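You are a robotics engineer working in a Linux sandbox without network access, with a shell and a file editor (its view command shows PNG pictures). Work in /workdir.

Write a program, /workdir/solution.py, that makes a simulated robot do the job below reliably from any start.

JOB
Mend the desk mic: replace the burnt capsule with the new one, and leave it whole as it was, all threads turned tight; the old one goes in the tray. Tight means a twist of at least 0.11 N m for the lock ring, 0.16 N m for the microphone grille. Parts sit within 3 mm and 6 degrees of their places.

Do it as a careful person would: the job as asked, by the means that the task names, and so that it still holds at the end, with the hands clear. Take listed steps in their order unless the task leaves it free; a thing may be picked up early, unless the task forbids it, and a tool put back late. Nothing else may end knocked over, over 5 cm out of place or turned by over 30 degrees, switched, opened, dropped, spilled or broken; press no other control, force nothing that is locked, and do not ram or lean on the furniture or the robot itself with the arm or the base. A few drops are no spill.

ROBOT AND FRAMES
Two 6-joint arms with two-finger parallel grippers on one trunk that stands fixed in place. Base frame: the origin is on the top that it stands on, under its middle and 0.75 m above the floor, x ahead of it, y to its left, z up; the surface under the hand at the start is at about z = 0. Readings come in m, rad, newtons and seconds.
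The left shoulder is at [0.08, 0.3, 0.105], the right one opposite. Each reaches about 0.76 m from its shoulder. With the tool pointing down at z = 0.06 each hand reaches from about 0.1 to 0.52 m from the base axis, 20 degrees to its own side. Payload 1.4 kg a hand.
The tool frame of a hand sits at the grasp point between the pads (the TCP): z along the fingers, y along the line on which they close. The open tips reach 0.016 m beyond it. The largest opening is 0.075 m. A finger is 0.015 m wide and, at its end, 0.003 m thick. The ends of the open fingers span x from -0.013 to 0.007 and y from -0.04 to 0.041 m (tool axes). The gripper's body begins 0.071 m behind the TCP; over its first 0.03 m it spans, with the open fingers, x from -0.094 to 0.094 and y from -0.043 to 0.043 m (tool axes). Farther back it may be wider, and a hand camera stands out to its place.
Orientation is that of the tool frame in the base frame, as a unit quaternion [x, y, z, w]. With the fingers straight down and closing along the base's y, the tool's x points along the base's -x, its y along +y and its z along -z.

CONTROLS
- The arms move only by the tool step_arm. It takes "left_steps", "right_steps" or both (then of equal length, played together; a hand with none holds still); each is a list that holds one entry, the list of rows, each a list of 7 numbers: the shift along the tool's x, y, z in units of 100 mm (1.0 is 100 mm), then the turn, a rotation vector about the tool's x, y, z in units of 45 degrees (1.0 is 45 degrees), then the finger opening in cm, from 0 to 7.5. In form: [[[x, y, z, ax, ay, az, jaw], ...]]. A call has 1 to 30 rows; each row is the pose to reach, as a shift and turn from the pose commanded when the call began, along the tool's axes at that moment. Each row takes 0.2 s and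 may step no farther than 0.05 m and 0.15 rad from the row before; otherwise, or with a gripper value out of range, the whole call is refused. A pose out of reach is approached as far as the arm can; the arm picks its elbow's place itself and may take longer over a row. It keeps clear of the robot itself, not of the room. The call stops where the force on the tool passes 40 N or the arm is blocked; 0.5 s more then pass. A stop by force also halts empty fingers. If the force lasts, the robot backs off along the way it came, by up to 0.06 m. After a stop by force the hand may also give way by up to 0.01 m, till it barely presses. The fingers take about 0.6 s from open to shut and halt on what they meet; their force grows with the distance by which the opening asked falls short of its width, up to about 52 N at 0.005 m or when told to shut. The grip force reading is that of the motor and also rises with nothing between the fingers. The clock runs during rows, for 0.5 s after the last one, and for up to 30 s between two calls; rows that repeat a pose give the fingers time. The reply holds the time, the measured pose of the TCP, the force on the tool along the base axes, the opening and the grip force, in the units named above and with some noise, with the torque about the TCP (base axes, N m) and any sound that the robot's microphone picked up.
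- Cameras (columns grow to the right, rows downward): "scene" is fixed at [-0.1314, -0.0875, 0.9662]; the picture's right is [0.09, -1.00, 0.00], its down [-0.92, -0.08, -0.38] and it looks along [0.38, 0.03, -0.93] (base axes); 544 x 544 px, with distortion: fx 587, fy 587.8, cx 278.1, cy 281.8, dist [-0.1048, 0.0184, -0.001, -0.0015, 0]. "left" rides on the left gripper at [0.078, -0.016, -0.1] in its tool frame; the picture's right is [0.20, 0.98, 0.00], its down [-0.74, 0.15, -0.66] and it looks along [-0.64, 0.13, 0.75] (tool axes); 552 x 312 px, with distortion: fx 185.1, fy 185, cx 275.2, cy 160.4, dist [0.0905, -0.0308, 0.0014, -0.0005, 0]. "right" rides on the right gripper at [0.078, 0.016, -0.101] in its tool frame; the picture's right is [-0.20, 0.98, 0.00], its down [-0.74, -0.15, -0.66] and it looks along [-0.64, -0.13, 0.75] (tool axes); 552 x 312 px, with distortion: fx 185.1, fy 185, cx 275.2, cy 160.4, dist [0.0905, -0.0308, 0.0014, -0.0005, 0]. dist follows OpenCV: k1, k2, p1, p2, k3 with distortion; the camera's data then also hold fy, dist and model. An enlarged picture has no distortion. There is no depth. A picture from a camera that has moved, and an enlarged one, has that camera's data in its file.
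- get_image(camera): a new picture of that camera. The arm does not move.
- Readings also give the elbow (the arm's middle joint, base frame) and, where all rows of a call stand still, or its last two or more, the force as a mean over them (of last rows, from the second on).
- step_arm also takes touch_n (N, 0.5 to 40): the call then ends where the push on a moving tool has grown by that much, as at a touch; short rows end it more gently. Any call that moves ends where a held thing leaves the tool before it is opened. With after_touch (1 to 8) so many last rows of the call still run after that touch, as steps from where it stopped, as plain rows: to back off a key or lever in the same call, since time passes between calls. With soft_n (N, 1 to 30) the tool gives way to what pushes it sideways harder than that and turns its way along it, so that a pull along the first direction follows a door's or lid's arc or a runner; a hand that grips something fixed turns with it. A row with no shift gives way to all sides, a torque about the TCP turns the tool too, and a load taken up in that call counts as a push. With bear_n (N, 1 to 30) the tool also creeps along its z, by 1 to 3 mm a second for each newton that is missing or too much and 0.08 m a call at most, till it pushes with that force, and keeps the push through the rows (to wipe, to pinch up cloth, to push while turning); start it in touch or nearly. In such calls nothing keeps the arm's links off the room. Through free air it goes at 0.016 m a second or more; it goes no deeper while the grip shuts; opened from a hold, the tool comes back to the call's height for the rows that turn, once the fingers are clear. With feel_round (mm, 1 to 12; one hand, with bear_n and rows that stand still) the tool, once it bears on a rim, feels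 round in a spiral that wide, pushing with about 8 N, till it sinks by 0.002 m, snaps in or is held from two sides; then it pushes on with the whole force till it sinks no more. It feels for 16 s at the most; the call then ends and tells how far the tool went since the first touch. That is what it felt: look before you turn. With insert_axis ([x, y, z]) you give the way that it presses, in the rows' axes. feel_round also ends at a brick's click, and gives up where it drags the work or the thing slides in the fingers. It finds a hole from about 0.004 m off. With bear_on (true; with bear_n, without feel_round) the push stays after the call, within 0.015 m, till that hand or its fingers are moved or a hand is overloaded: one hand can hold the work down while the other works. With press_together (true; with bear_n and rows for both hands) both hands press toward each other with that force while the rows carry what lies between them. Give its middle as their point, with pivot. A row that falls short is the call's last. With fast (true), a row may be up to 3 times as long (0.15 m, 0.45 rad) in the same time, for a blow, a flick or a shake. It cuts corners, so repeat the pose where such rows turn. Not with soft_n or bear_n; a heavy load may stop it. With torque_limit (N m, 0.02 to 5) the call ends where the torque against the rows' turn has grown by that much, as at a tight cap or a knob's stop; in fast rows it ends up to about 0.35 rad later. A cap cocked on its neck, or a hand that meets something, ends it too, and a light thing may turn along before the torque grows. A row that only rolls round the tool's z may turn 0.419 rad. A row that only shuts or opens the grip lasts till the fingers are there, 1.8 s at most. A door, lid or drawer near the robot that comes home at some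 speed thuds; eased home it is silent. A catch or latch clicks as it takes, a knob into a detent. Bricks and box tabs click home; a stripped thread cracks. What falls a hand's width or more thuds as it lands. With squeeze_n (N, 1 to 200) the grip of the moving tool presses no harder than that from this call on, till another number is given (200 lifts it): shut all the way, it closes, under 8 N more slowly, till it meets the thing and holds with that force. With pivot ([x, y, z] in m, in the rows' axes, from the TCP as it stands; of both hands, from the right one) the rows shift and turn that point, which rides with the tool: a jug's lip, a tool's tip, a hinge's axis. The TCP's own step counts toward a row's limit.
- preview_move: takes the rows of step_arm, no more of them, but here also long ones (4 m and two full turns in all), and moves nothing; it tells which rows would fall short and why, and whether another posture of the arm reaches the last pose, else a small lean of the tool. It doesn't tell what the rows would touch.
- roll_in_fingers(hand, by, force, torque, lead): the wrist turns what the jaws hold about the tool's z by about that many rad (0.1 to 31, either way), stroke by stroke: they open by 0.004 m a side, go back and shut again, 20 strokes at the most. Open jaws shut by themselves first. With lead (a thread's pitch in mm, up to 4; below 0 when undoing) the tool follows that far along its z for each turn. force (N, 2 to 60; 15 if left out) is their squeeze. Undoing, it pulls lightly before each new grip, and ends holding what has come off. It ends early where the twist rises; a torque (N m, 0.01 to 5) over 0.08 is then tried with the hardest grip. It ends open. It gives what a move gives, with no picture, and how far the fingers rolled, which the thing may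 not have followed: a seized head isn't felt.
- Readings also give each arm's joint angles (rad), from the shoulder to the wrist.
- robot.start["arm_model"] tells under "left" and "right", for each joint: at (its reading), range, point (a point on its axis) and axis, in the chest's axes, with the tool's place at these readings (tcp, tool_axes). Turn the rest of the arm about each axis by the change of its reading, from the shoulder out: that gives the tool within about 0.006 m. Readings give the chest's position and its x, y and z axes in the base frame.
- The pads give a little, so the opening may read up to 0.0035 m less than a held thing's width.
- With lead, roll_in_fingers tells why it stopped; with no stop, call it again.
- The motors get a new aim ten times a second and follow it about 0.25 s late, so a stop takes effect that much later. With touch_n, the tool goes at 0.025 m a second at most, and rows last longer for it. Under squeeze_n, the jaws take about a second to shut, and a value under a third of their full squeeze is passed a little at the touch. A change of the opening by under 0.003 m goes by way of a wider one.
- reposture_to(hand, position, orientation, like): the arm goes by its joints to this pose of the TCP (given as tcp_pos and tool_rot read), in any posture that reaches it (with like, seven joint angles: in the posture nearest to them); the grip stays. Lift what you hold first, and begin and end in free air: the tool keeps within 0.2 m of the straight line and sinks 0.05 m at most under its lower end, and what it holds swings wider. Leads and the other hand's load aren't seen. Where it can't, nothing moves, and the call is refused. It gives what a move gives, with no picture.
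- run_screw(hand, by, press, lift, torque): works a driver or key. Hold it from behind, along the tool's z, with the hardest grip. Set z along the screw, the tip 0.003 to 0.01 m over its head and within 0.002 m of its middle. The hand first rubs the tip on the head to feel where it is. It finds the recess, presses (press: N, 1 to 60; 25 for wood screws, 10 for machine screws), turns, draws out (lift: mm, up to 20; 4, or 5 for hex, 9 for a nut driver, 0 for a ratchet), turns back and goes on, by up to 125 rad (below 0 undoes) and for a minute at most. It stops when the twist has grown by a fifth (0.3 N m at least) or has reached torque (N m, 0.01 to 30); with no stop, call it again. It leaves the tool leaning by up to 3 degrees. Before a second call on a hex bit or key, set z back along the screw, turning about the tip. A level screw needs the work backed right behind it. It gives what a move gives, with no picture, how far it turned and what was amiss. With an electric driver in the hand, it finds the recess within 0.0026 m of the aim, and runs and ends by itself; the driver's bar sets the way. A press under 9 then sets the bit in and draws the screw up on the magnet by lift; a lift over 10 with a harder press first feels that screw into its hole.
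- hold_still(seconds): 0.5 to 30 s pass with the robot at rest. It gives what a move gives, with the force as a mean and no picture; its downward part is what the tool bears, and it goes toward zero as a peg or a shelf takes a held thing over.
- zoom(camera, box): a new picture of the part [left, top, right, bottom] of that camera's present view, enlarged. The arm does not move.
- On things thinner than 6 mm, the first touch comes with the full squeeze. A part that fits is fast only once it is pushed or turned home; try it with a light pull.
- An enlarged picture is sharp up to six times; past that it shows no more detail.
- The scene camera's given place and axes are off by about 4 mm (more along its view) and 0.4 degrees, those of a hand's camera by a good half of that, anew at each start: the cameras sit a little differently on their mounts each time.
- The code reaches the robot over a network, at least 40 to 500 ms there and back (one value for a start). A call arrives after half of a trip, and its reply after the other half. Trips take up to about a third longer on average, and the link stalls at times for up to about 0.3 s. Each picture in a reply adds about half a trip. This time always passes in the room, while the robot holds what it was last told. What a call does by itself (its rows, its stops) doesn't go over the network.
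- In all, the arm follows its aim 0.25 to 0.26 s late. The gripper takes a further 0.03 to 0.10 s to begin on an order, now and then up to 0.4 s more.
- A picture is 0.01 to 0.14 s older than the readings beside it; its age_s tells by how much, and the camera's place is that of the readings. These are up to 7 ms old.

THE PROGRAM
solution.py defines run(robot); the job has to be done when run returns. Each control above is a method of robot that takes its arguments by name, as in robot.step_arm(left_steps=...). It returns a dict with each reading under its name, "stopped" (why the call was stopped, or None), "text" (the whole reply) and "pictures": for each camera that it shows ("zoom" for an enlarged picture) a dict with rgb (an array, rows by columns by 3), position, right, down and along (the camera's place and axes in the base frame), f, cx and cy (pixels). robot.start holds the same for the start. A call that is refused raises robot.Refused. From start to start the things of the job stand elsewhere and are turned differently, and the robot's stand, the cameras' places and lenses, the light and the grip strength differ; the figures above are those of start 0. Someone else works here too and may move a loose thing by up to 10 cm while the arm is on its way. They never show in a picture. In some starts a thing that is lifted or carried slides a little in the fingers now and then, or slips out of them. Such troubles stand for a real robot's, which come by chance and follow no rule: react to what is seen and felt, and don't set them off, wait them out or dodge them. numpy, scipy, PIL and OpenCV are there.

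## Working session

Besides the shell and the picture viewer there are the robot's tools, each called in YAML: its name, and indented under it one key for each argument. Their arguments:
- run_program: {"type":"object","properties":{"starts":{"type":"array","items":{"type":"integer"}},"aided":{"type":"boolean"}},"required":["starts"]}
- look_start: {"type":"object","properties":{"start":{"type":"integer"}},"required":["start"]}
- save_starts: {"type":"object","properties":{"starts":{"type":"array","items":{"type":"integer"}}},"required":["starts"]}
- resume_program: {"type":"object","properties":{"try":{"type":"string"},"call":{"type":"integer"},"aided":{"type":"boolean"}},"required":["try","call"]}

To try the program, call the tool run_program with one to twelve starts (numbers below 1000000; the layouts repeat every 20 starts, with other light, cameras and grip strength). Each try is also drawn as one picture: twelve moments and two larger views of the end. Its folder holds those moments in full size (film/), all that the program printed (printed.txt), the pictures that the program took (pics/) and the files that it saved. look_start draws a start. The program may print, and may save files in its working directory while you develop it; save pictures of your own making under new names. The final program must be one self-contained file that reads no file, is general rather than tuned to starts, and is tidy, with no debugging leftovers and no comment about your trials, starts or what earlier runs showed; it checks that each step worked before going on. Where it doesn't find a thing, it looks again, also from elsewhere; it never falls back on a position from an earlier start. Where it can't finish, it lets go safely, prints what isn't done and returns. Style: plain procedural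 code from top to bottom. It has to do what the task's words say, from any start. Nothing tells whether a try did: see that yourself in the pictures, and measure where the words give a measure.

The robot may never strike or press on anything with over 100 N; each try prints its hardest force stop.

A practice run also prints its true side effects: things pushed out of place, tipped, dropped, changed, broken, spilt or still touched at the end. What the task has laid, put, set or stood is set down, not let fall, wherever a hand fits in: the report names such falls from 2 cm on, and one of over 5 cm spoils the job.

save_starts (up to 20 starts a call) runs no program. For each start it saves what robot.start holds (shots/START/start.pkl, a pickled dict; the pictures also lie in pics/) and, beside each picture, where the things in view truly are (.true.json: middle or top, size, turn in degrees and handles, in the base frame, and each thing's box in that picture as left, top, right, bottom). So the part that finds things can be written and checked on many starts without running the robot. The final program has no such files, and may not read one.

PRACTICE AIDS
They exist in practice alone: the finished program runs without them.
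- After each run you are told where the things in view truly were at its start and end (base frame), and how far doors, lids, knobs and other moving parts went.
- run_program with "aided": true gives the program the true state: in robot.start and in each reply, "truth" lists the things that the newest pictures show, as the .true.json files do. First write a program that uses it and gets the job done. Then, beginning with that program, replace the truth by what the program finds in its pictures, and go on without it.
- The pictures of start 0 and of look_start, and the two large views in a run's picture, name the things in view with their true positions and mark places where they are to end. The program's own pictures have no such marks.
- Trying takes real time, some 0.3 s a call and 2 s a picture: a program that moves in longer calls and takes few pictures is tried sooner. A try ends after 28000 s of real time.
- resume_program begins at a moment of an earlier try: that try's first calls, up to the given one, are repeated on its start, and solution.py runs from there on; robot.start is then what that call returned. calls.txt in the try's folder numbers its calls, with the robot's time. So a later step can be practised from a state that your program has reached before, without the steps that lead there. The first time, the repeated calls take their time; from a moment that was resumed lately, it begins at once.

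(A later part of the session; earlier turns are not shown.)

View /workdir/runs/019_start11/film.png

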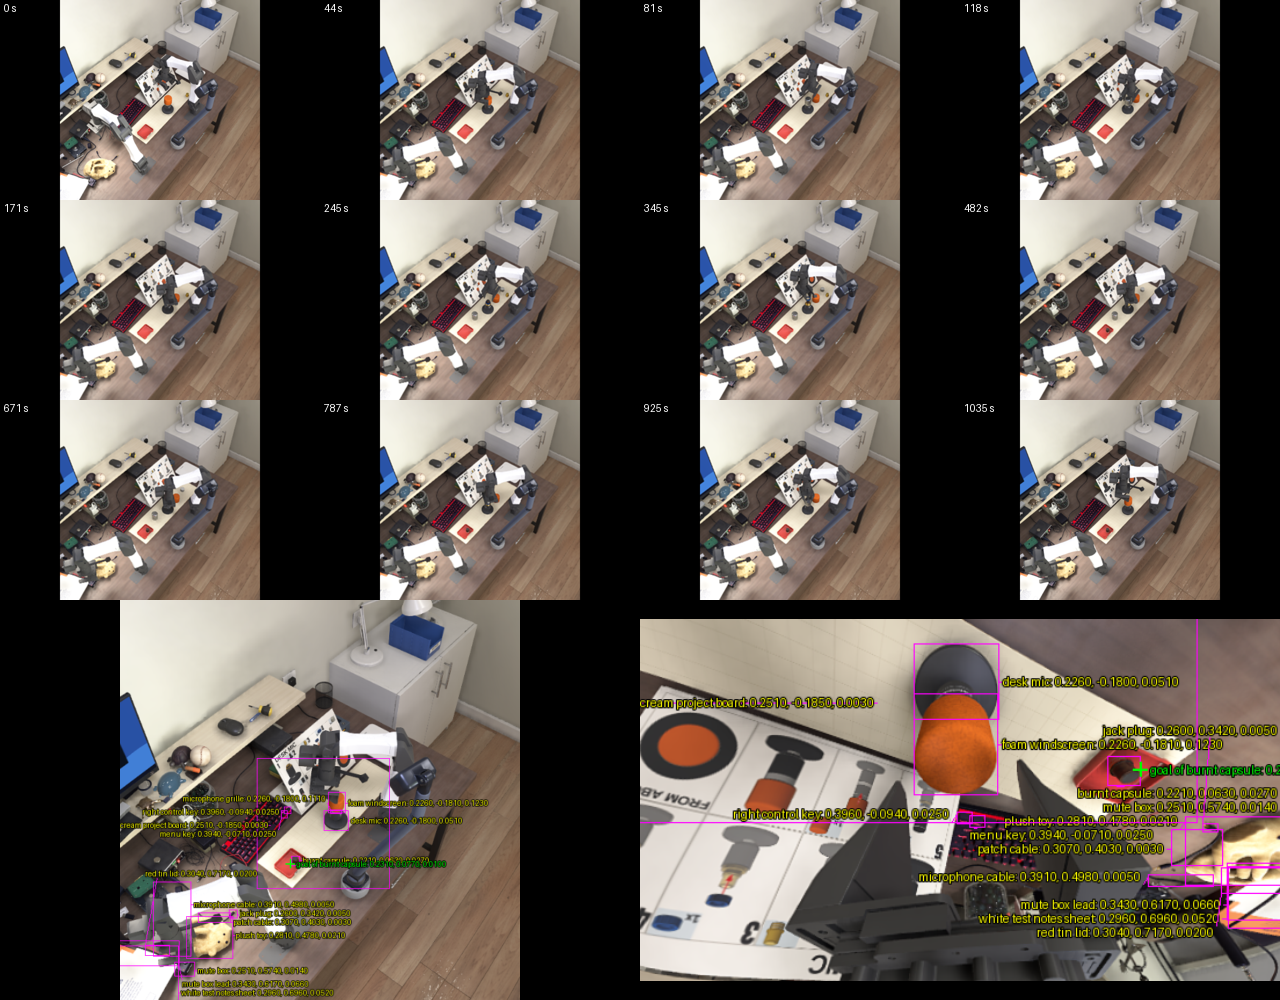

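```bash
cd /workdir && grep -v -E "rows (4|1) +\[|fit#|T (capsule|burnt|liner|wind)|fast|checkpoint" runs/019_start11/log.txt | awk '/TURNED/{f=1} /seat_error/{f=0} f' | sed 's/the torque grew by the amount asked; the commanded pose is now the measured one//; s/(right hand)//' | cut -c1-150 | grep -v "rows [23] " | head -190
```

```text
TURNED -101.9767588453958
#280 517.3 rows 8  [ 240.6 -186.4  108.2] yaw 33 F [-0.4, 0.3, 9.3] T [0.08, -0.02, 0.03] w 35.1 26 
   T ring (231, -185, 98) 46.0 0 [0.092, 0.104]
<< stroke (-6.818, 0.03)
#288 528.9 rows 1 {'squeeze_n': 30} [ 240.6 -186.7  110.9] yaw 142 F [0.1, 0.8, 0.7] T [0.0, 0.0, 0.04] w 35.1 26 
#289 536.5 rows 28 {'torque_limit': 0.08} [ 240.6 -187.9  108.2] yaw -57 F [-0.1, -1.0, 5.2] T [0.06, -0.04, 0.07] w 34.7 32 
   T ring (231, -185, 97) -156.0 0 [0.091, 0.103]
<< stroke (-199.6, 0.07)
TURNED -308.35597608704234
#297 549.4 rows 1 {'squeeze_n': 30} [ 240.5 -186.7  108.5] yaw 142 F [-1.1, -1.3, 0.7] T [0.0, 0.03, -0.01] w 35.1 26 
#298 558.2 rows 28 {'torque_limit': 0.08} [ 240.4 -186.8  106.2] yaw -58 F [1.4, 0.3, 6.6] T [-0.01, -0.07, 0.05] w 35.1 26 
   T ring (231, -185, 97) 5.0 0 [0.091, 0.103]
<< stroke (-199.4, 0.05)
TURNED -507.80141428820684
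#305 569.7 rows 1 {'squeeze_n': 30} [ 239.6 -185.6  108.8] yaw 142 F [-0.4, 0.7, 1.6] T [-0.02, -0.01, -0.02] w 34.7 32 
#306 574.6 rows 28 {'torque_limit': 0.08} [ 240.3 -185.1  108.2] yaw 79 F [-1.3, -0.2, -2.8] T [-0.05, -0.13, -0.04] w 34.7 31 stopped in row 11 : 
   T ring (231, -185, 97) -58.0 0 [0.091, 0.103]
<< stroke (-63.31, inf)
TURNED -571.1134538016414
#307 577.0 rows 8  [ 240.9 -184.9  107.2] yaw 72 F [-2.2, 0.7, 7.7] T [-0.03, 0.11, 0.02] w 34.7 32 
   T ring (231, -185, 97) -65.0 0 [0.091, 0.103]
<< stroke (-7.333, 0.02)
#315 588.0 rows 1 {'squeeze_n': 30} [ 240.2 -186.8  107.5] yaw 142 F [-0.9, -0.1, 0.3] T [-0.06, -0.05, -0.03] w 35.1 26 
#316 596.8 rows 28 {'torque_limit': 0.08} [ 241.8 -188.1  105.5] yaw -57 F [0.9, 1.6, 7.0] T [0.02, -0.04, 0.08] w 34.7 26 
   T ring (231, -185, 96) 97.0 0 [0.09, 0.102]
<< stroke (-199.6, 0.08)
TURNED -778.0012256817884
   T ring (231, -185, 96) 96.0 0 [0.09, 0.102]
#324 609.6 rows 1 {'squeeze_n': 30} [ 240.4 -185.4  108.4] yaw 143 F [0.6, -2.2, 0.8] T [0.04, -0.05, -0.01] w 34.7 26 
#325 616.7 rows 29 {'torque_limit': 0.08} [ 241.3 -187.6  105.9] yaw -57 F [2.6, 0.1, 6.4] T [0.0, 0.02, 0.06] w 34.7 26 
   T ring (231, -185, 95) -104.0 0 [0.089, 0.102]
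   T ring (231, -185, 96) -104.0 0 [0.089, 0.102]
<< stroke (-200.3, 0.06)
TURNED -978.2516594430517
   T ring (231, -185, 95) -104.0 0 [0.089, 0.102]
#332 627.8 rows 1 {'squeeze_n': 30} [ 239.5 -186.1  108.8] yaw 142 F [2.7, 0.0, -0.2] T [0.0, 0.04, 0.0] w 35.1 27 
   T ring (231, -185, 96) -104.0 0 [0.089, 0.102]
#333 635.2 rows 29 {'torque_limit': 0.08} [ 237.2 -183.3  103.1] yaw -42 F [0.2, 0.3, 0.2] T [-0.15, 0.02, 0.01] w 35.1 26 stopped in row 28 : 
   T ring (229, -183, 95) 118.0 0 [0.089, 0.101]
   T mic (229, -183, 51) -124.0 0 [0.006, 0.096]
<< stroke (-184.4, inf)
TURNED -1162.6944443025982
#334 637.6 rows 8  [ 239.7 -185.   103. ] yaw -48 F [0.8, 2.1, 3.8] T [0.08, -0.01, 0.16] w 35.1 26 
   T ring (230, -184, 95) 114.0 0 [0.089, 0.101]
   T mic (230, -184, 51) -128.0 0 [0.006, 0.096]
<< stroke (-5.727, 0.16)
#341 648.7 rows 1 {'squeeze_n': 30} [ 240.2 -185.6  106.7] yaw 142 F [0.6, 2.2, 1.1] T [-0.02, -0.1, -0.05] w 35.1 26 
-- curve
    still 0 [-0.01, -0.07, 0.0] [-1.7, 0.0, 4.7] yaw 142.1
    still 1 [-0.01, 0.02, 0.03] [-0.7, -0.1, 5.2] yaw 141.5
    still 2 [-0.04, 0.02, 0.05] [-0.6, -0.3, 4.4] yaw 141.0
   T mic (230, -184, 51) -129.0 0 [0.006, 0.096]
    still 3 [0.01, -0.03, 0.09] [0.0, -1.2, 5.1] yaw 140.2
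    still 4 [0.0, -0.04, 0.09] [0.0, 0.3, 4.8] yaw 139.4
   T ring (230, -184, 95) 113.0 0 [0.089, 0.101]
    still 6 [-0.05, 0.02, 0.14] [-0.2, -0.6, 4.5] yaw 138.0
    still 8 [-0.08, -0.05, 0.16] [-0.9, -1.1, 4.1] yaw 136.4
    still 10 [-0.02, 0.07, 0.18] [-0.6, -0.7, 5.4] yaw 134.1
-- limit 0.05 2
#359 678.1 rows 15 {'torque_limit': 0.05} [ 239.8 -181.5  104.3] yaw 113 F [0.0, -1.0, 0.4] T [0.04, -0.13, -0.03] w 34.7 32 stopped in row 15 : 
   T ring (230, -182, 95) 105.0 0 [0.089, 0.101]
   T mic (230, -182, 51) -137.0 0 [0.006, 0.096]
<< stroke (-21.14, inf)
-- limit 0.1 2
#360 683.1 rows 15 {'torque_limit': 0.1} [ 241.9 -179.7  104. ] yaw 92 F [0.1, 1.3, 6.6] T [0.0, 0.16, 0.32] w 34.7 32 
   T ring (232, -180, 95) 99.0 0 [0.089, 0.101]
   T mic (232, -180, 51) -143.0 0 [0.006, 0.096]
<< stroke (-21.65, 0.32)
-- limit 0.15 2
#362 688.2 rows 15 {'torque_limit': 0.15} [ 242.6 -182.1  103.9] yaw 70 F [-0.9, -0.1, 3.1] T [-0.01, 0.11, 0.3] w 34.7 31 
   T ring (233, -181, 95) 92.0 0 [0.089, 0.101]
   T mic (233, -181, 51) -150.0 0 [0.006, 0.096]
<< stroke (-21.83, 0.3)
-- limit 0.2 2
#364 693.4 rows 15 {'torque_limit': 0.2} [ 242.9 -183.5  103.8] yaw 49 F [-1.1, -0.8, 3.6] T [-0.03, 0.07, 0.37] w 34.7 32 
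   T ring (234, -182, 95) 76.0 0 [0.089, 0.101]
   T mic (234, -182, 51) -166.0 0 [0.006, 0.096]
   T mic (234, -182, 51) -167.0 0 [0.006, 0.096]
<< stroke (-21.09, 0.37)
-- limit 0.05 8
#366 696.8 rows 6 {'torque_limit': 0.05} [ 240.9 -184.6  103.9] yaw 34 F [-0.6, -1.0, 0.9] T [-0.06, 0.0, -0.05] w 34.7 32 stopped in row 6 : 
   T ring (233, -183, 95) 61.0 0 [0.089, 0.101]
   T mic (233, -183, 51) 178.0 0 [0.006, 0.096]
<< stroke (-14.61, inf)
-- limit 0.1 8
#367 698.7 rows 6 {'torque_limit': 0.1} [ 239.4 -184.   103.7] yaw 24 F [-0.6, -0.8, 0.1] T [0.01, -0.03, -0.1] w 34.7 33 stopped in row 5 : 
   T ring (231, -183, 95) 52.0 0 [0.089, 0.101]
   T mic (231, -183, 51) 170.0 0 [0.006, 0.096]
<< stroke (-9.798, inf)
#369 701.6 rows 5  [ 240.6 -183.8  145.4] yaw 24 F [-0.9, -0.6, -0.7] T [0.04, -0.02, -0.02] w 60.1 0 
TURNED -199.10853278267774
#450 828.0 rows 1 {'squeeze_n': 30} [ 241.7 -185.3  113. ] yaw 143 F [1.0, 1.7, 0.6] T [-0.05, 0.02, -0.04] w 43.7 26 
#451 829.5 rows 28 {'torque_limit': 0.08} [ 242.4 -184.1  113.6] yaw 142 F [-0.1, 0.5, 1.9] T [0.26, -0.15, -0.03] w 43.7 26 stopped in row 4 : 
   T grille (231, -182, 114) -51.0 0 [0.083, 0.145]
<< stroke (-1.031, inf)
TURNED -200.13919325341362
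#452 831.9 rows 8  [ 240.7 -184.   112.4] yaw 135 F [-1.7, -0.7, 9.0] T [-0.13, 0.12, 0.06] w 43.7 26 
   T grille (231, -183, 114) -57.0 0 [0.082, 0.145]
   T grille (231, -183, 114) -57.0 0 [0.083, 0.145]
<< stroke (-5.96, 0.06)
#460 842.9 rows 1 {'squeeze_n': 30} [ 240.5 -184.4  113.6] yaw 143 F [0.4, 1.0, -0.5] T [0.0, -0.03, 0.01] w 44.1 26 
#461 850.1 rows 28 {'torque_limit': 0.08} [ 241.9 -185.   110.9] yaw -57 F [2.4, -0.2, 7.1] T [-0.09, 0.07, 0.05] w 44.1 25 
   T grille (231, -183, 113) 105.0 0 [0.082, 0.144]
<< stroke (-199.4, 0.05)
TURNED -405.5428482599023
#468 861.5 rows 1 {'squeeze_n': 30} [ 239.8 -183.9  112.8] yaw 143 F [2.1, 1.5, 0.6] T [-0.18, 0.1, 0.0] w 44.1 27 
#469 867.9 rows 28 {'torque_limit': 0.08} [ 240.7 -183.6  110.9] yaw 0 F [0.1, 0.0, -0.4] T [-0.19, 0.15, -0.05] w 43.7 32 stopped in row 22 : 
   T grille (231, -183, 113) -36.0 0 [0.082, 0.144]
<< stroke (-142.8, inf)
TURNED -548.3810542209236
#470 870.3 rows 8  [ 242.5 -183.8  110.7] yaw -7 F [0.0, 0.7, 7.3] T [0.0, 0.01, 0.04] w 43.7 32 
   T grille (231, -183, 113) -42.0 0 [0.082, 0.144]
<< stroke (-6.417, 0.04)
#477 880.7 rows 1 {'squeeze_n': 30} [ 240.7 -183.3  112.4] yaw 143 F [0.8, 1.1, 0.6] T [-0.01, -0.06, 0.02] w 44.1 27 
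#478 888.3 rows 28 {'torque_limit': 0.08} [ 241.1 -185.   109.3] yaw -57 F [2.2, 0.7, 6.4] T [0.0, 0.11, 0.03] w 44.1 26 
   T grille (231, -183, 112) 117.0 0 [0.081, 0.143]
   T mic (231, -183, 51) 169.0 0 [0.006, 0.096]
<< stroke (-199.5, 0.03)
TURNED -754.2996131189584
#485 899.5 rows 1 {'squeeze_n': 30} [ 240.5 -183.7  111. ] yaw 143 F [-1.0, -0.6, -0.2] T [0.04, 0.02, 0.03] w 44.1 27 
#486 906.8 rows 28 {'torque_limit': 0.08} [ 241.1 -184.3  108. ] yaw -57 F [1.3, -1.0, 5.9] T [0.07, -0.11, 0.06] w 44.1 26 
   T grille (231, -183, 111) -84.0 0 [0.08, 0.142]
<< stroke (-199.7, 0.06)
TURNED -953.9736120292617
#493 918.3 rows 1 {'squeeze_n': 30} [ 239.9 -183.2  110.7] yaw 143 F [-2.3, -1.4, 0.4] T [0.0, -0.03, -0.02] w 44.1 26 
#494 925.4 rows 28 {'torque_limit': 0.08} [ 238.8 -184.5  106.6] yaw -39 F [-1.7, 1.2, 1.0] T [-0.16, -0.02, -0.05] w 43.3 29 stopped in row 27 : 
   T grille (227, -182, 111) 108.0 0 [0.08, 0.142]
   T mic (227, -182, 51) 131.0 0 [0.006, 0.096]
<< stroke (-182.1, inf)
TURNED -1136.0590355615313
#495 927.8 rows 8  [ 240.2 -185.3  106.1] yaw -45 F [-1.2, 2.2, 2.0] T [-0.1, -0.19, 0.15] w 43.3 30 
   T grille (228, -181, 111) 102.0 0 [0.08, 0.142]
   T mic (228, -181, 51) 126.0 0 [0.006, 0.096]
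<< stroke (-6.021, 0.15)
#504 941.3 rows 1 {'squeeze_n': 30} [ 238.  -182.3  111.5] yaw 143 F [-0.4, -1.9, 0.0] T [0.07, -0.06, 0.02] w 44.1 26 
#505 949.0 rows 28 {'torque_limit': 0.08} [ 236.2 -183.1  108.7] yaw -47 F [-1.5, -0.9, 0.7] T [0.04, -0.11, -0.13] w 43.7 31 stopped in row 28 : 
   T grille (226, -181, 111) -79.0 0 [0.08, 0.142]
   T mic (226, -181, 51) -55.0 0 [0.006, 0.096]
<< stroke (-189.4, inf)
TURNED -1331.499365427907
#506 951.3 rows 8  [ 237.6 -183.4  108.4] yaw -52 F [-1.0, -0.2, 5.4] T [0.12, -0.17, 0.28] w 43.7 30 
   T grille (226, -181, 111) -83.0 0 [0.08, 0.142]
   T mic (226, -181, 51) -60.0 0 [0.006, 0.096]
<< stroke (-4.814, 0.28)
#514 963.6 rows 1 {'squeeze_n': 30} [ 235.5 -181.3  109.8] yaw 143 F [-1.1, -0.5, -0.1] T [0.01, -0.01, -0.02] w 44.1 32 
-- curve
    still 0 [-0.02, 0.03, -0.03] [1.5, -0.3, 6.3] yaw 143.1
    still 1 [0.03, -0.07, 0.09] [-1.5, -0.6, 5.0] yaw 142.6
   T grille (226, -181, 111) -84.0 0 [0.08, 0.142]
    still 2 [0.06, -0.05, 0.18] [-1.5, -1.8, 3.9] yaw 142.2
    still 3 [0.08, -0.07, 0.17] [-1.0, -0.8, 4.4] yaw 141.6
    still 4 [0.02, -0.01, 0.27] [-1.3, -0.6, 4.3] yaw 141.0
   T grille (226, -180, 111) -84.0 0 [0.08, 0.142]
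   T mic (226, -181, 51) -61.0 0 [0.006, 0.096]
    still 6 [0.03, -0.01, 0.2] [0.0, -1.0, 4.9] yaw 139.1
   T mic (226, -180, 51) -61.0 0 [0.006, 0.096]
   T grille (226, -180, 111) -85.0 0 [0.08, 0.142]
    still 8 [0.02, -0.12, 0.19] [-0.9, -1.9, 4.5] yaw 136.8
    still 10 [0.05, -0.14, 0.13] [-2.0, -1.5, 4.3] yaw 134.8
#533 990.7 rows 7  [ 234.7 -181.1  170.7] yaw 135 F [0.0, -0.4, -0.2] T [0.02, -0.04, 0.0] w 69.0 0 
```

```bash
cd /workdir && grep -v -E "T (capsule|burnt|ring|mic)|checkpoint" runs/019_start11/log.txt | awk '/>>>> refit liner/{f=1} /TURNED/{f=0} />>>> refit winds/{f=1} f' | sed 's/along as the tool got//; s/(right hand)//; s/ T \[[^]]*\]//' | grep -v "fit#.*\['mic" | cut -c1-150 | head -150; grep seat_error runs/019_start11/log.txt
```

```text
>>>> refit liner
>> pick_up (liner)
 #373 705.8 rows 1  [ 237.3 -184.5  145.7] yaw 24 F [0.8, 0.7, -1.0] w 58.1 0 
 #374 708.8 rows 11  [ 263.3 -413.2  147.4] yaw -29 F [-0.6, 0.5, -0.7] w 58.1 0 
    T liner (256, -413, 19) -154.0 0 [0.006, 0.032]
 fit#375 ['liner'] share 0.74 [ 262.8 -415.8    6. ] axis [0. 0.] moved [-0.9  0.3  1.6]
 #376 711.9 rows 9  [ 263.6 -416.7   59.1] yaw -29 F [0.3, -0.1, 0.9] w 58.1 0 
 fit#377 ['liner'] share 0.67 [ 265.2 -415.8    3.8] axis [-0.  0.] moved [ 1.4 -1.  -2.2]
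 #378 715.0 rows 9 {'touch_n': 5} [ 265.2 -416.1   23.9] yaw -29 F [-0.2, -0.1, 1.4] w 58.1 0 
 #379 716.6 rows 4  [ 266.  -416.    23.9] yaw -29 F [-1.0, 0.8, 0.1] w 58.1 0 
 #380 718.1 rows 4  [ 265.2 -415.2   24.1] yaw -29 F [0.3, -0.4, -0.6] w 58.1 0 
 #381 720.7 rows 1 {'squeeze_n': 14} [ 265.  -414.8   24.4] yaw -30 F [1.6, -1.0, 0.5] w 33.9 13 
    T liner (256, -413, 21) -158.0 2 [0.007, 0.035]
>> put_on (liner)
 #382 723.9 rows 12  [ 266.6 -414.5  150.1] yaw -29 F [-0.8, -0.1, -1.7] w 33.9 12 
    T liner (258, -414, 147) -158.0 2 [0.133, 0.16]
 #383 726.9 rows 11  [ 236.9 -184.8  153.5] yaw 33 F [-0.7, -0.2, -1.4] w 33.9 13 
    T liner (227, -184, 149) -96.0 2 [0.135, 0.163]
 fit#385 ['liner'] share 0.75 [ 236.9 -184.4  134. ] axis [3.2 1.1] moved [-0.3 -0.3  1.5]
 << see_held (0.03467, 0.004645) [-0.1 -0.  19.5] [-3.7 -0. ]
 >> line_up (liner, 0.02204, 32.75)
  #386 730.2 rows 4  [ 241.2 -185.4  145.9] yaw 33 F [1.3, 0.8, 1.2] w 33.9 13 
     T liner (232, -184, 142) -96.0 2 [0.128, 0.156]
  fit#387 ['liner'] share 0.80 [ 242.6 -184.7  127.2] axis [-6.2 -3.3] moved [-0.8 -0.5  0.9]
  << see_held (0.02818, 0.00171) [-0.7 -0.  18.7] [4.2 0. ]
  #388 732.6 rows 4  [ 243.6 -183.6  142.8] yaw 32 F [-1.9, -0.9, -1.0] w 33.9 14 
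     T liner (235, -182, 138) -96.0 4 [0.124, 0.153]
     T liner (235, -182, 139) -96.0 4 [0.124, 0.153]
  fit#389 ['liner'] share 0.79 [ 243.  -184.3  123.9] axis [2.6 2.4] moved [-0.8 -0.5  1.8]
  << see_held (0.02432, 0.002938) [-0.4 -0.1 19. ] [0.2 0. ]
  #390 734.9 rows 4  [ 241.1 -184.9  140.8] yaw 33 F [1.4, 0.6, 0.2] w 33.9 13 
     T liner (231, -184, 136) -96.0 2 [0.123, 0.15]
  fit#391 ['liner'] share 0.79 [ 241.2 -185.   121.8] axis [0.7 0.7] moved [-0.3 -0.2  1.2]
  << see_held (0.02216, 0.00128) [-0.4 -0.1 19. ] [0.2 0. ]
  #392 737.2 rows 4  [ 241.3 -184.8  140.7] yaw 33 F [0.9, 1.0, 1.3] w 33.9 13 
     T liner (232, -183, 136) -96.0 1 [0.123, 0.15]
  fit#393 ['liner'] share 0.77 [ 241.6 -184.7  121.5] axis [0.2 0.3] moved [-0.9 -0.6  1.9]
  << see_held (0.02201, 0.0007509) [-0.4 -0.1 19.1] [0.1 0. ]
  #394 739.6 rows 4  [ 241.6 -185.2  140.7] yaw 33 F [0.4, 0.6, -0.3] w 33.9 13 
     T liner (232, -184, 136) -96.0 1 [0.123, 0.15]
  fit#395 ['liner'] share 0.79 [ 241.9 -185.2  121.6] axis [0.3 0.4] moved [-0.4 -0.2  1.3]
  << see_held (0.022, 0.001141) [-0.4 -0.1 19.1] [0.1 0.1]
  #396 741.9 rows 4  [ 240.3 -184.2  140.6] yaw 33 F [1.6, 0.1, 0.8] w 33.9 12 
     T liner (232, -183, 136) -96.0 1 [0.123, 0.15]
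     T liner (232, -183, 136) -96.0 1 [0.123, 0.149]
  fit#397 ['liner'] share 0.78 [ 240.6 -184.2  121.6] axis [0.3 0.4] moved [-0.3 -0.2  1.2]
  << see_held (0.02198, 0.0009251) [-0.4 -0.1 19. ] [-0.   0.1]
 #398 745.3 rows 8 {'touch_n': 5} [ 240.3 -184.1  118.2] yaw 33 F [-0.4, -0.5, -1.3] w 33.9 13 stopped in row 8 : TOUCH 
    T liner (231, -183, 114) -96.0 0 [0.101, 0.127]
 fit#399 ['liner'] share 0.81 [ 241.1 -183.9   99.1] axis [-0.3 -0. ] moved [-0.  -0.2  1.1]
 << see_held (-0.000503, 0.0005117) [-0.6 -0.3 19.1] [0. 0.]
#400 747.1 rows 1  [ 239.9 -183.4  118.2] yaw 33 F [0.5, 0.2, -0.2] w 58.9 0 
#401 748.9 rows 5  [ 241.8 -182.8  154.3] yaw 33 F [-1.7, -0.5, -0.4] w 58.9 0 
#402 750.5 rows 4  [ 239.8 -183.7  156.2] yaw 33 F [-0.4, 0.1, -0.3] w 58.9 0 
fit#404 ['liner'] share 0.72 [ 239.5 -184.7  100.7] axis [0.2 0. ] moved [-1.  -0.5  1.2]
<< seat_error (0.001204, 0.00113)
>>>> refit grille
>> pick_up (grille)
 #405 752.9 rows 1  [ 239.3 -183.3  155.8] yaw 33 F [-0.7, -0.2, -0.4] w 69.0 0 
 #406 755.0 rows 7  [264.6 -63.5 158.1] yaw 34 F [-1.0, -2.2, -0.9] w 69.0 0 
 fit#407 ['grill'] share 0.68 [267.9 -60.1  -2.1] axis [-0. -0.] moved [ 3.3  2.2 -6.6]
 #408 758.0 rows 8  [266.5 -57.2  87.1] yaw 34 F [-0.1, 0.6, 1.6] w 69.0 0 
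 #409 759.5 rows 4  [267.9 -59.4  83.4] yaw 34 F [0.7, 1.7, 0.3] w 69.0 0 
 #410 761.1 rows 4  [267.  -61.   82.8] yaw 34 F [1.0, 1.3, 0.9] w 69.0 0 
 fit#411 ['grill'] share 0.62 [271.9 -60.1  -1.4] axis [-0.   0.1] moved [-0.1 -1.   0.7]
 #412 765.4 rows 14 {'touch_n': 5} [273.4 -57.5  31.4] yaw 34 F [-0.2, 0.4, 1.6] w 69.0 0 
 #413 767.0 rows 4  [272.2 -60.3  28. ] yaw 34 F [-0.3, 0.0, 1.0] w 69.0 0 
 #414 769.2 rows 1 {'squeeze_n': 30} [272.7 -60.9  27.4] yaw 34 F [-0.4, 0.3, 2.3] w 43.7 27 
    T grille (259, -65, 37) 40.0 0 [0.006, 0.068]
>> put_on (grille)
 #415 772.6 rows 13  [273.2 -62.2 165.2] yaw 35 F [0.6, -0.4, -1.7] w 43.7 26 
    T grille (260, -64, 174) 40.0 3 [0.141, 0.206]
 #416 776.6 rows 16  [ 236.9 -183.7  170.9] yaw 142 F [0.5, 1.3, -0.5] w 43.7 25 
    T grille (229, -185, 181) 148.0 4 [0.148, 0.213]
 fit#418 ['grill'] share 0.88 [ 241.8 -185.5  148.7] axis [-2.9 -3. ] moved [ 0.2 -0.3  0.7]
 << see_held (0.07042, 0.0006458) [ 4.9  0.  22.2] [-0.3 -0.1]
 >> line_up (grille, 0.05207, 142.3)
  #419 779.7 rows 3  [ 237.2 -183.7  158.2] yaw 142 F [-0.4, 0.1, -0.9] w 43.7 26 
     T grille (231, -184, 168) 148.0 0 [0.137, 0.199]
  fit#420 ['grill'] share 0.86 [ 241.1 -186.8  136.1] axis [-0.1  0.2] moved [-0.2  0.2 -0.3]
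  << see_held (0.05794, 0.00134) [ 5.   0.  22.1] [-0.4 -0.1]
  #421 782.1 rows 4  [ 237.2 -182.9  155.3] yaw 143 F [0.3, 0.1, -0.4] w 43.7 26 
     T grille (231, -183, 165) 148.0 1 [0.134, 0.197]
  fit#422 ['grill'] share 0.86 [ 240.9 -185.9  133.1] axis [0.3 0.3] moved [-0.3  0.2 -0.4]
  << see_held (0.05493, 0.001141) [ 5.   0.1 22.1] [-0.5 -0.2]
  #423 784.6 rows 4  [ 238.2 -181.5  153.2] yaw 142 F [1.1, 0.7, 0.0] w 43.7 26 
     T grille (232, -182, 163) 148.0 1 [0.132, 0.194]
  fit#424 ['grill'] share 0.87 [ 241.9 -184.3  131. ] axis [ 0.  -0.2] moved [-0.4  0.3 -0.4]
  << see_held (0.05254, 0.0009481) [ 5.   0.1 22.2] [-0.5 -0.3]
  #425 787.0 rows 4  [ 237.4 -181.8  152.3] yaw 143 F [-0.7, 0.2, -1.5] w 43.7 26 
     T grille (231, -182, 163) 148.0 1 [0.131, 0.194]
     T grille (231, -183, 163) 148.0 1 [0.131, 0.194]
  fit#426 ['grill'] share 0.85 [ 241.1 -184.6  130. ] axis [ 0.  -0.3] moved [ 0.3 -0.2 -0.5]
  << see_held (0.05206, 0.0003774) [ 4.9  0.1 22.2] [-0.6 -0.3]
 #427 790.4 rows 9 {'touch_n': 5} [ 236.1 -182.3  119.5] yaw 142 F [-0.5, 0.6, 0.6] w 43.7 26 
    T grille (230, -184, 130) 148.0 1 [0.098, 0.161]
 >> line_up (grille, 0.013, 142.3)
  #428 792.0 rows 4  [ 236.8 -181.6  118.1] yaw 142 F [-0.2, 0.0, -1.4] w 43.7 26 
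     T grille (231, -183, 128) 148.0 1 [0.097, 0.159]
  fit#429 ['grill'] share 0.85 [ 240.7 -184.6   95.8] axis [0.1 0.2] moved [ 0.5 -0.5  0.4]
  << see_held (0.01695, 0.0009033) [ 5.2  0.1 22.2] [-0.8 -0.3]
  #430 794.4 rows 4  [ 238.1 -181.8  117.2] yaw 142 F [-0.8, -0.1, -1.2] w 43.7 27 
     T grille (232, -183, 127) 148.0 1 [0.096, 0.159]
  fit#431 ['grill'] share 0.86 [ 241.9 -184.9   94.9] axis [0.2 0.4] moved [-0.3  0.2 -0.4]
  << see_held (0.01487, 0.003358) [ 5.3  0.1 22.2] [-1.1 -0.4]
  #432 796.8 rows 4  [ 236.6 -179.5  116.5] yaw 143 F [1.7, 0.2, 0.4] w 43.7 26 
     T grille (231, -181, 126) 148.0 1 [0.095, 0.158]
  fit#433 ['grill'] share 0.89 [ 240.6 -182.6   94.2] axis [-0.1  0.5] moved [ 0.3 -0.2 -0.4]
  << see_held (0.01497, 0.0009939) [ 5.3  0.1 22.2] [-1.  -0.4]
  #434 799.3 rows 4  [ 236.7 -179.8  114.8] yaw 143 F [0.9, 0.6, 1.1] w 43.7 26 
     T grille (231, -181, 125) 148.0 1 [0.093, 0.156]
  fit#435 ['grill'] share 0.88 [ 240.6 -182.8   92.5] axis [-0.1  0.2] moved [-0.3  0.2 -0.4]
  << see_held (0.01318, 0.001205) [ 5.3  0.2 22.2] [-1.1 -0.4]
  #436 801.7 rows 4  [ 237.5 -182.2  114.4] yaw 142 F [0.3, 2.2, 1.2] w 43.7 25 
     T grille (232, -184, 124) 148.0 1 [0.093, 0.156]
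  fit#437 ['grill'] share 0.83 [ 241.2 -185.1   92. ] axis [ 0.4 -0.2] moved [ 0.3 -0.2 -0.4]
  << see_held (0.01187, 0.002865) [ 5.3  0.1 22.3] [-1.1 -0.4]
  #438 804.1 rows 4  [ 236.  -179.4  114.7] yaw 142 F [-0.6, -2.0, -1.3] w 43.7 26 
     T grille (230, -181, 124) 147.0 1 [0.093, 0.156]
  fit#439 ['grill'] share 0.87 [ 239.8 -182.7   92.3] axis [0.2 0.9] moved [-0.3  0.2 -0.4]
  << see_held (0.01293, 0.001541) [ 5.3  0.2 22.3] [-1.2 -0.5]
 #440 806.7 rows 5 {'touch_n': 5} [ 237.2 -181.   104. ] yaw 142 F [-0.3, 1.1, 0.3] w 43.7 26 stopped in row 5 : TOUCH 
    T grille (231, -183, 114) 148.0 0 [0.083, 0.145]
 fit#441 ['grill'] share 0.84 [ 241.  -184.2   81.6] axis [-0.2  0.6] moved [ 0.4 -0.3 -0.4]
 << see_held (0.002065, 0.001321) [ 5.4  0.2 22.2] [-1.7 -0.4]
#442 814.8 rows 28 {'torque_limit': 0.08} [ 243.9 -188.6  101.9] yaw -57 F [3.2, 1.0, 6.2] w 43.7 32 
   T grille (231, -183, 114) -49.0 0 [0.083, 0.145]
#443 815.8 rows 1  [ 244.  -187.9  102.1] yaw -57 F [2.8, 2.5, -0.7] w 43.7 32 
<< stroke (-199.1, 0.08)
>>>> refit windscreen
>> pick_up (windscreen)
 #537 994.7 rows 1  [ 233.3 -182.2  172.3] yaw 135 F [0.2, -0.6, -1.3] w 74.9 0 
 #538 999.6 rows 20  [ 242.6 -299.2  171.3] yaw 0 F [-2.1, -0.1, -1.3] w 74.9 0 
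 fit#539 ['winds'] share 1.00 [ 245.1 -300.2    2.7] axis [-0.1  0.5] moved [ 0.6 -0.  -1.1]
 #540 1002.7 rows 9  [ 245.6 -299.3   82.9] yaw -0 F [0.2, 0.9, 0.6] w 74.9 0 
 fit#541 ['winds'] share 1.00 [ 246.5 -299.4    3.6] axis [-0.2  0.6] moved [ 0.5 -0.1  0.9]
 #542 1006.8 rows 14 {'touch_n': 5} [ 246.1 -298.9   26.9] yaw 0 F [0.0, -0.7, 1.5] w 74.9 0 
 #543 1008.4 rows 4  [ 246.3 -298.5   26.9] yaw 0 F [2.2, 0.3, 0.3] w 74.9 0 
 #544 1010.5 rows 1 {'squeeze_n': 14} [ 247.  -298.3   27.1] yaw 0 F [1.1, 0.0, 0.4] w 56.9 14 
    T wind (236, -298, 33) -124.0 0 [0.006, 0.059]
>> put_on (windscreen)
 #545 1014.2 rows 14  [ 245.4 -298.1  178.4] yaw -0 F [0.1, -1.2, -0.7] w 56.9 14 
    T wind (235, -297, 183) -124.0 5 [0.153, 0.214]
 #546 1016.2 rows 6  [ 232.8 -184.1  180.4] yaw 34 F [-1.1, -1.1, -1.7] w 56.9 14 
    T wind (223, -183, 185) -90.0 3 [0.156, 0.213]
    T wind (223, -183, 185) -90.0 3 [0.156, 0.214]
 fit#548 ['winds'] share 0.88 [ 234.1 -183.2  157. ] axis [-3.4 -2.5] moved [0.2 0.1 0.5]
 << see_held (0.0631, 0.001905) [-0.  -0.1 23.4] [ 0.5 -0. ]
 >> line_up (windscreen, 0.05113, 34.11)
  #549 1019.8 rows 4  [ 235.3 -181.5  175. ] yaw 34 F [0.0, -0.4, 0.7] w 56.9 14 
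<< seat_error (0.001468, 0.0007556)
<< seat_error (0.001204, 0.00113)
<< seat_error (-0.0008199, 0.0001964)
<< seat_error (0.0004934, 0.00107)
```

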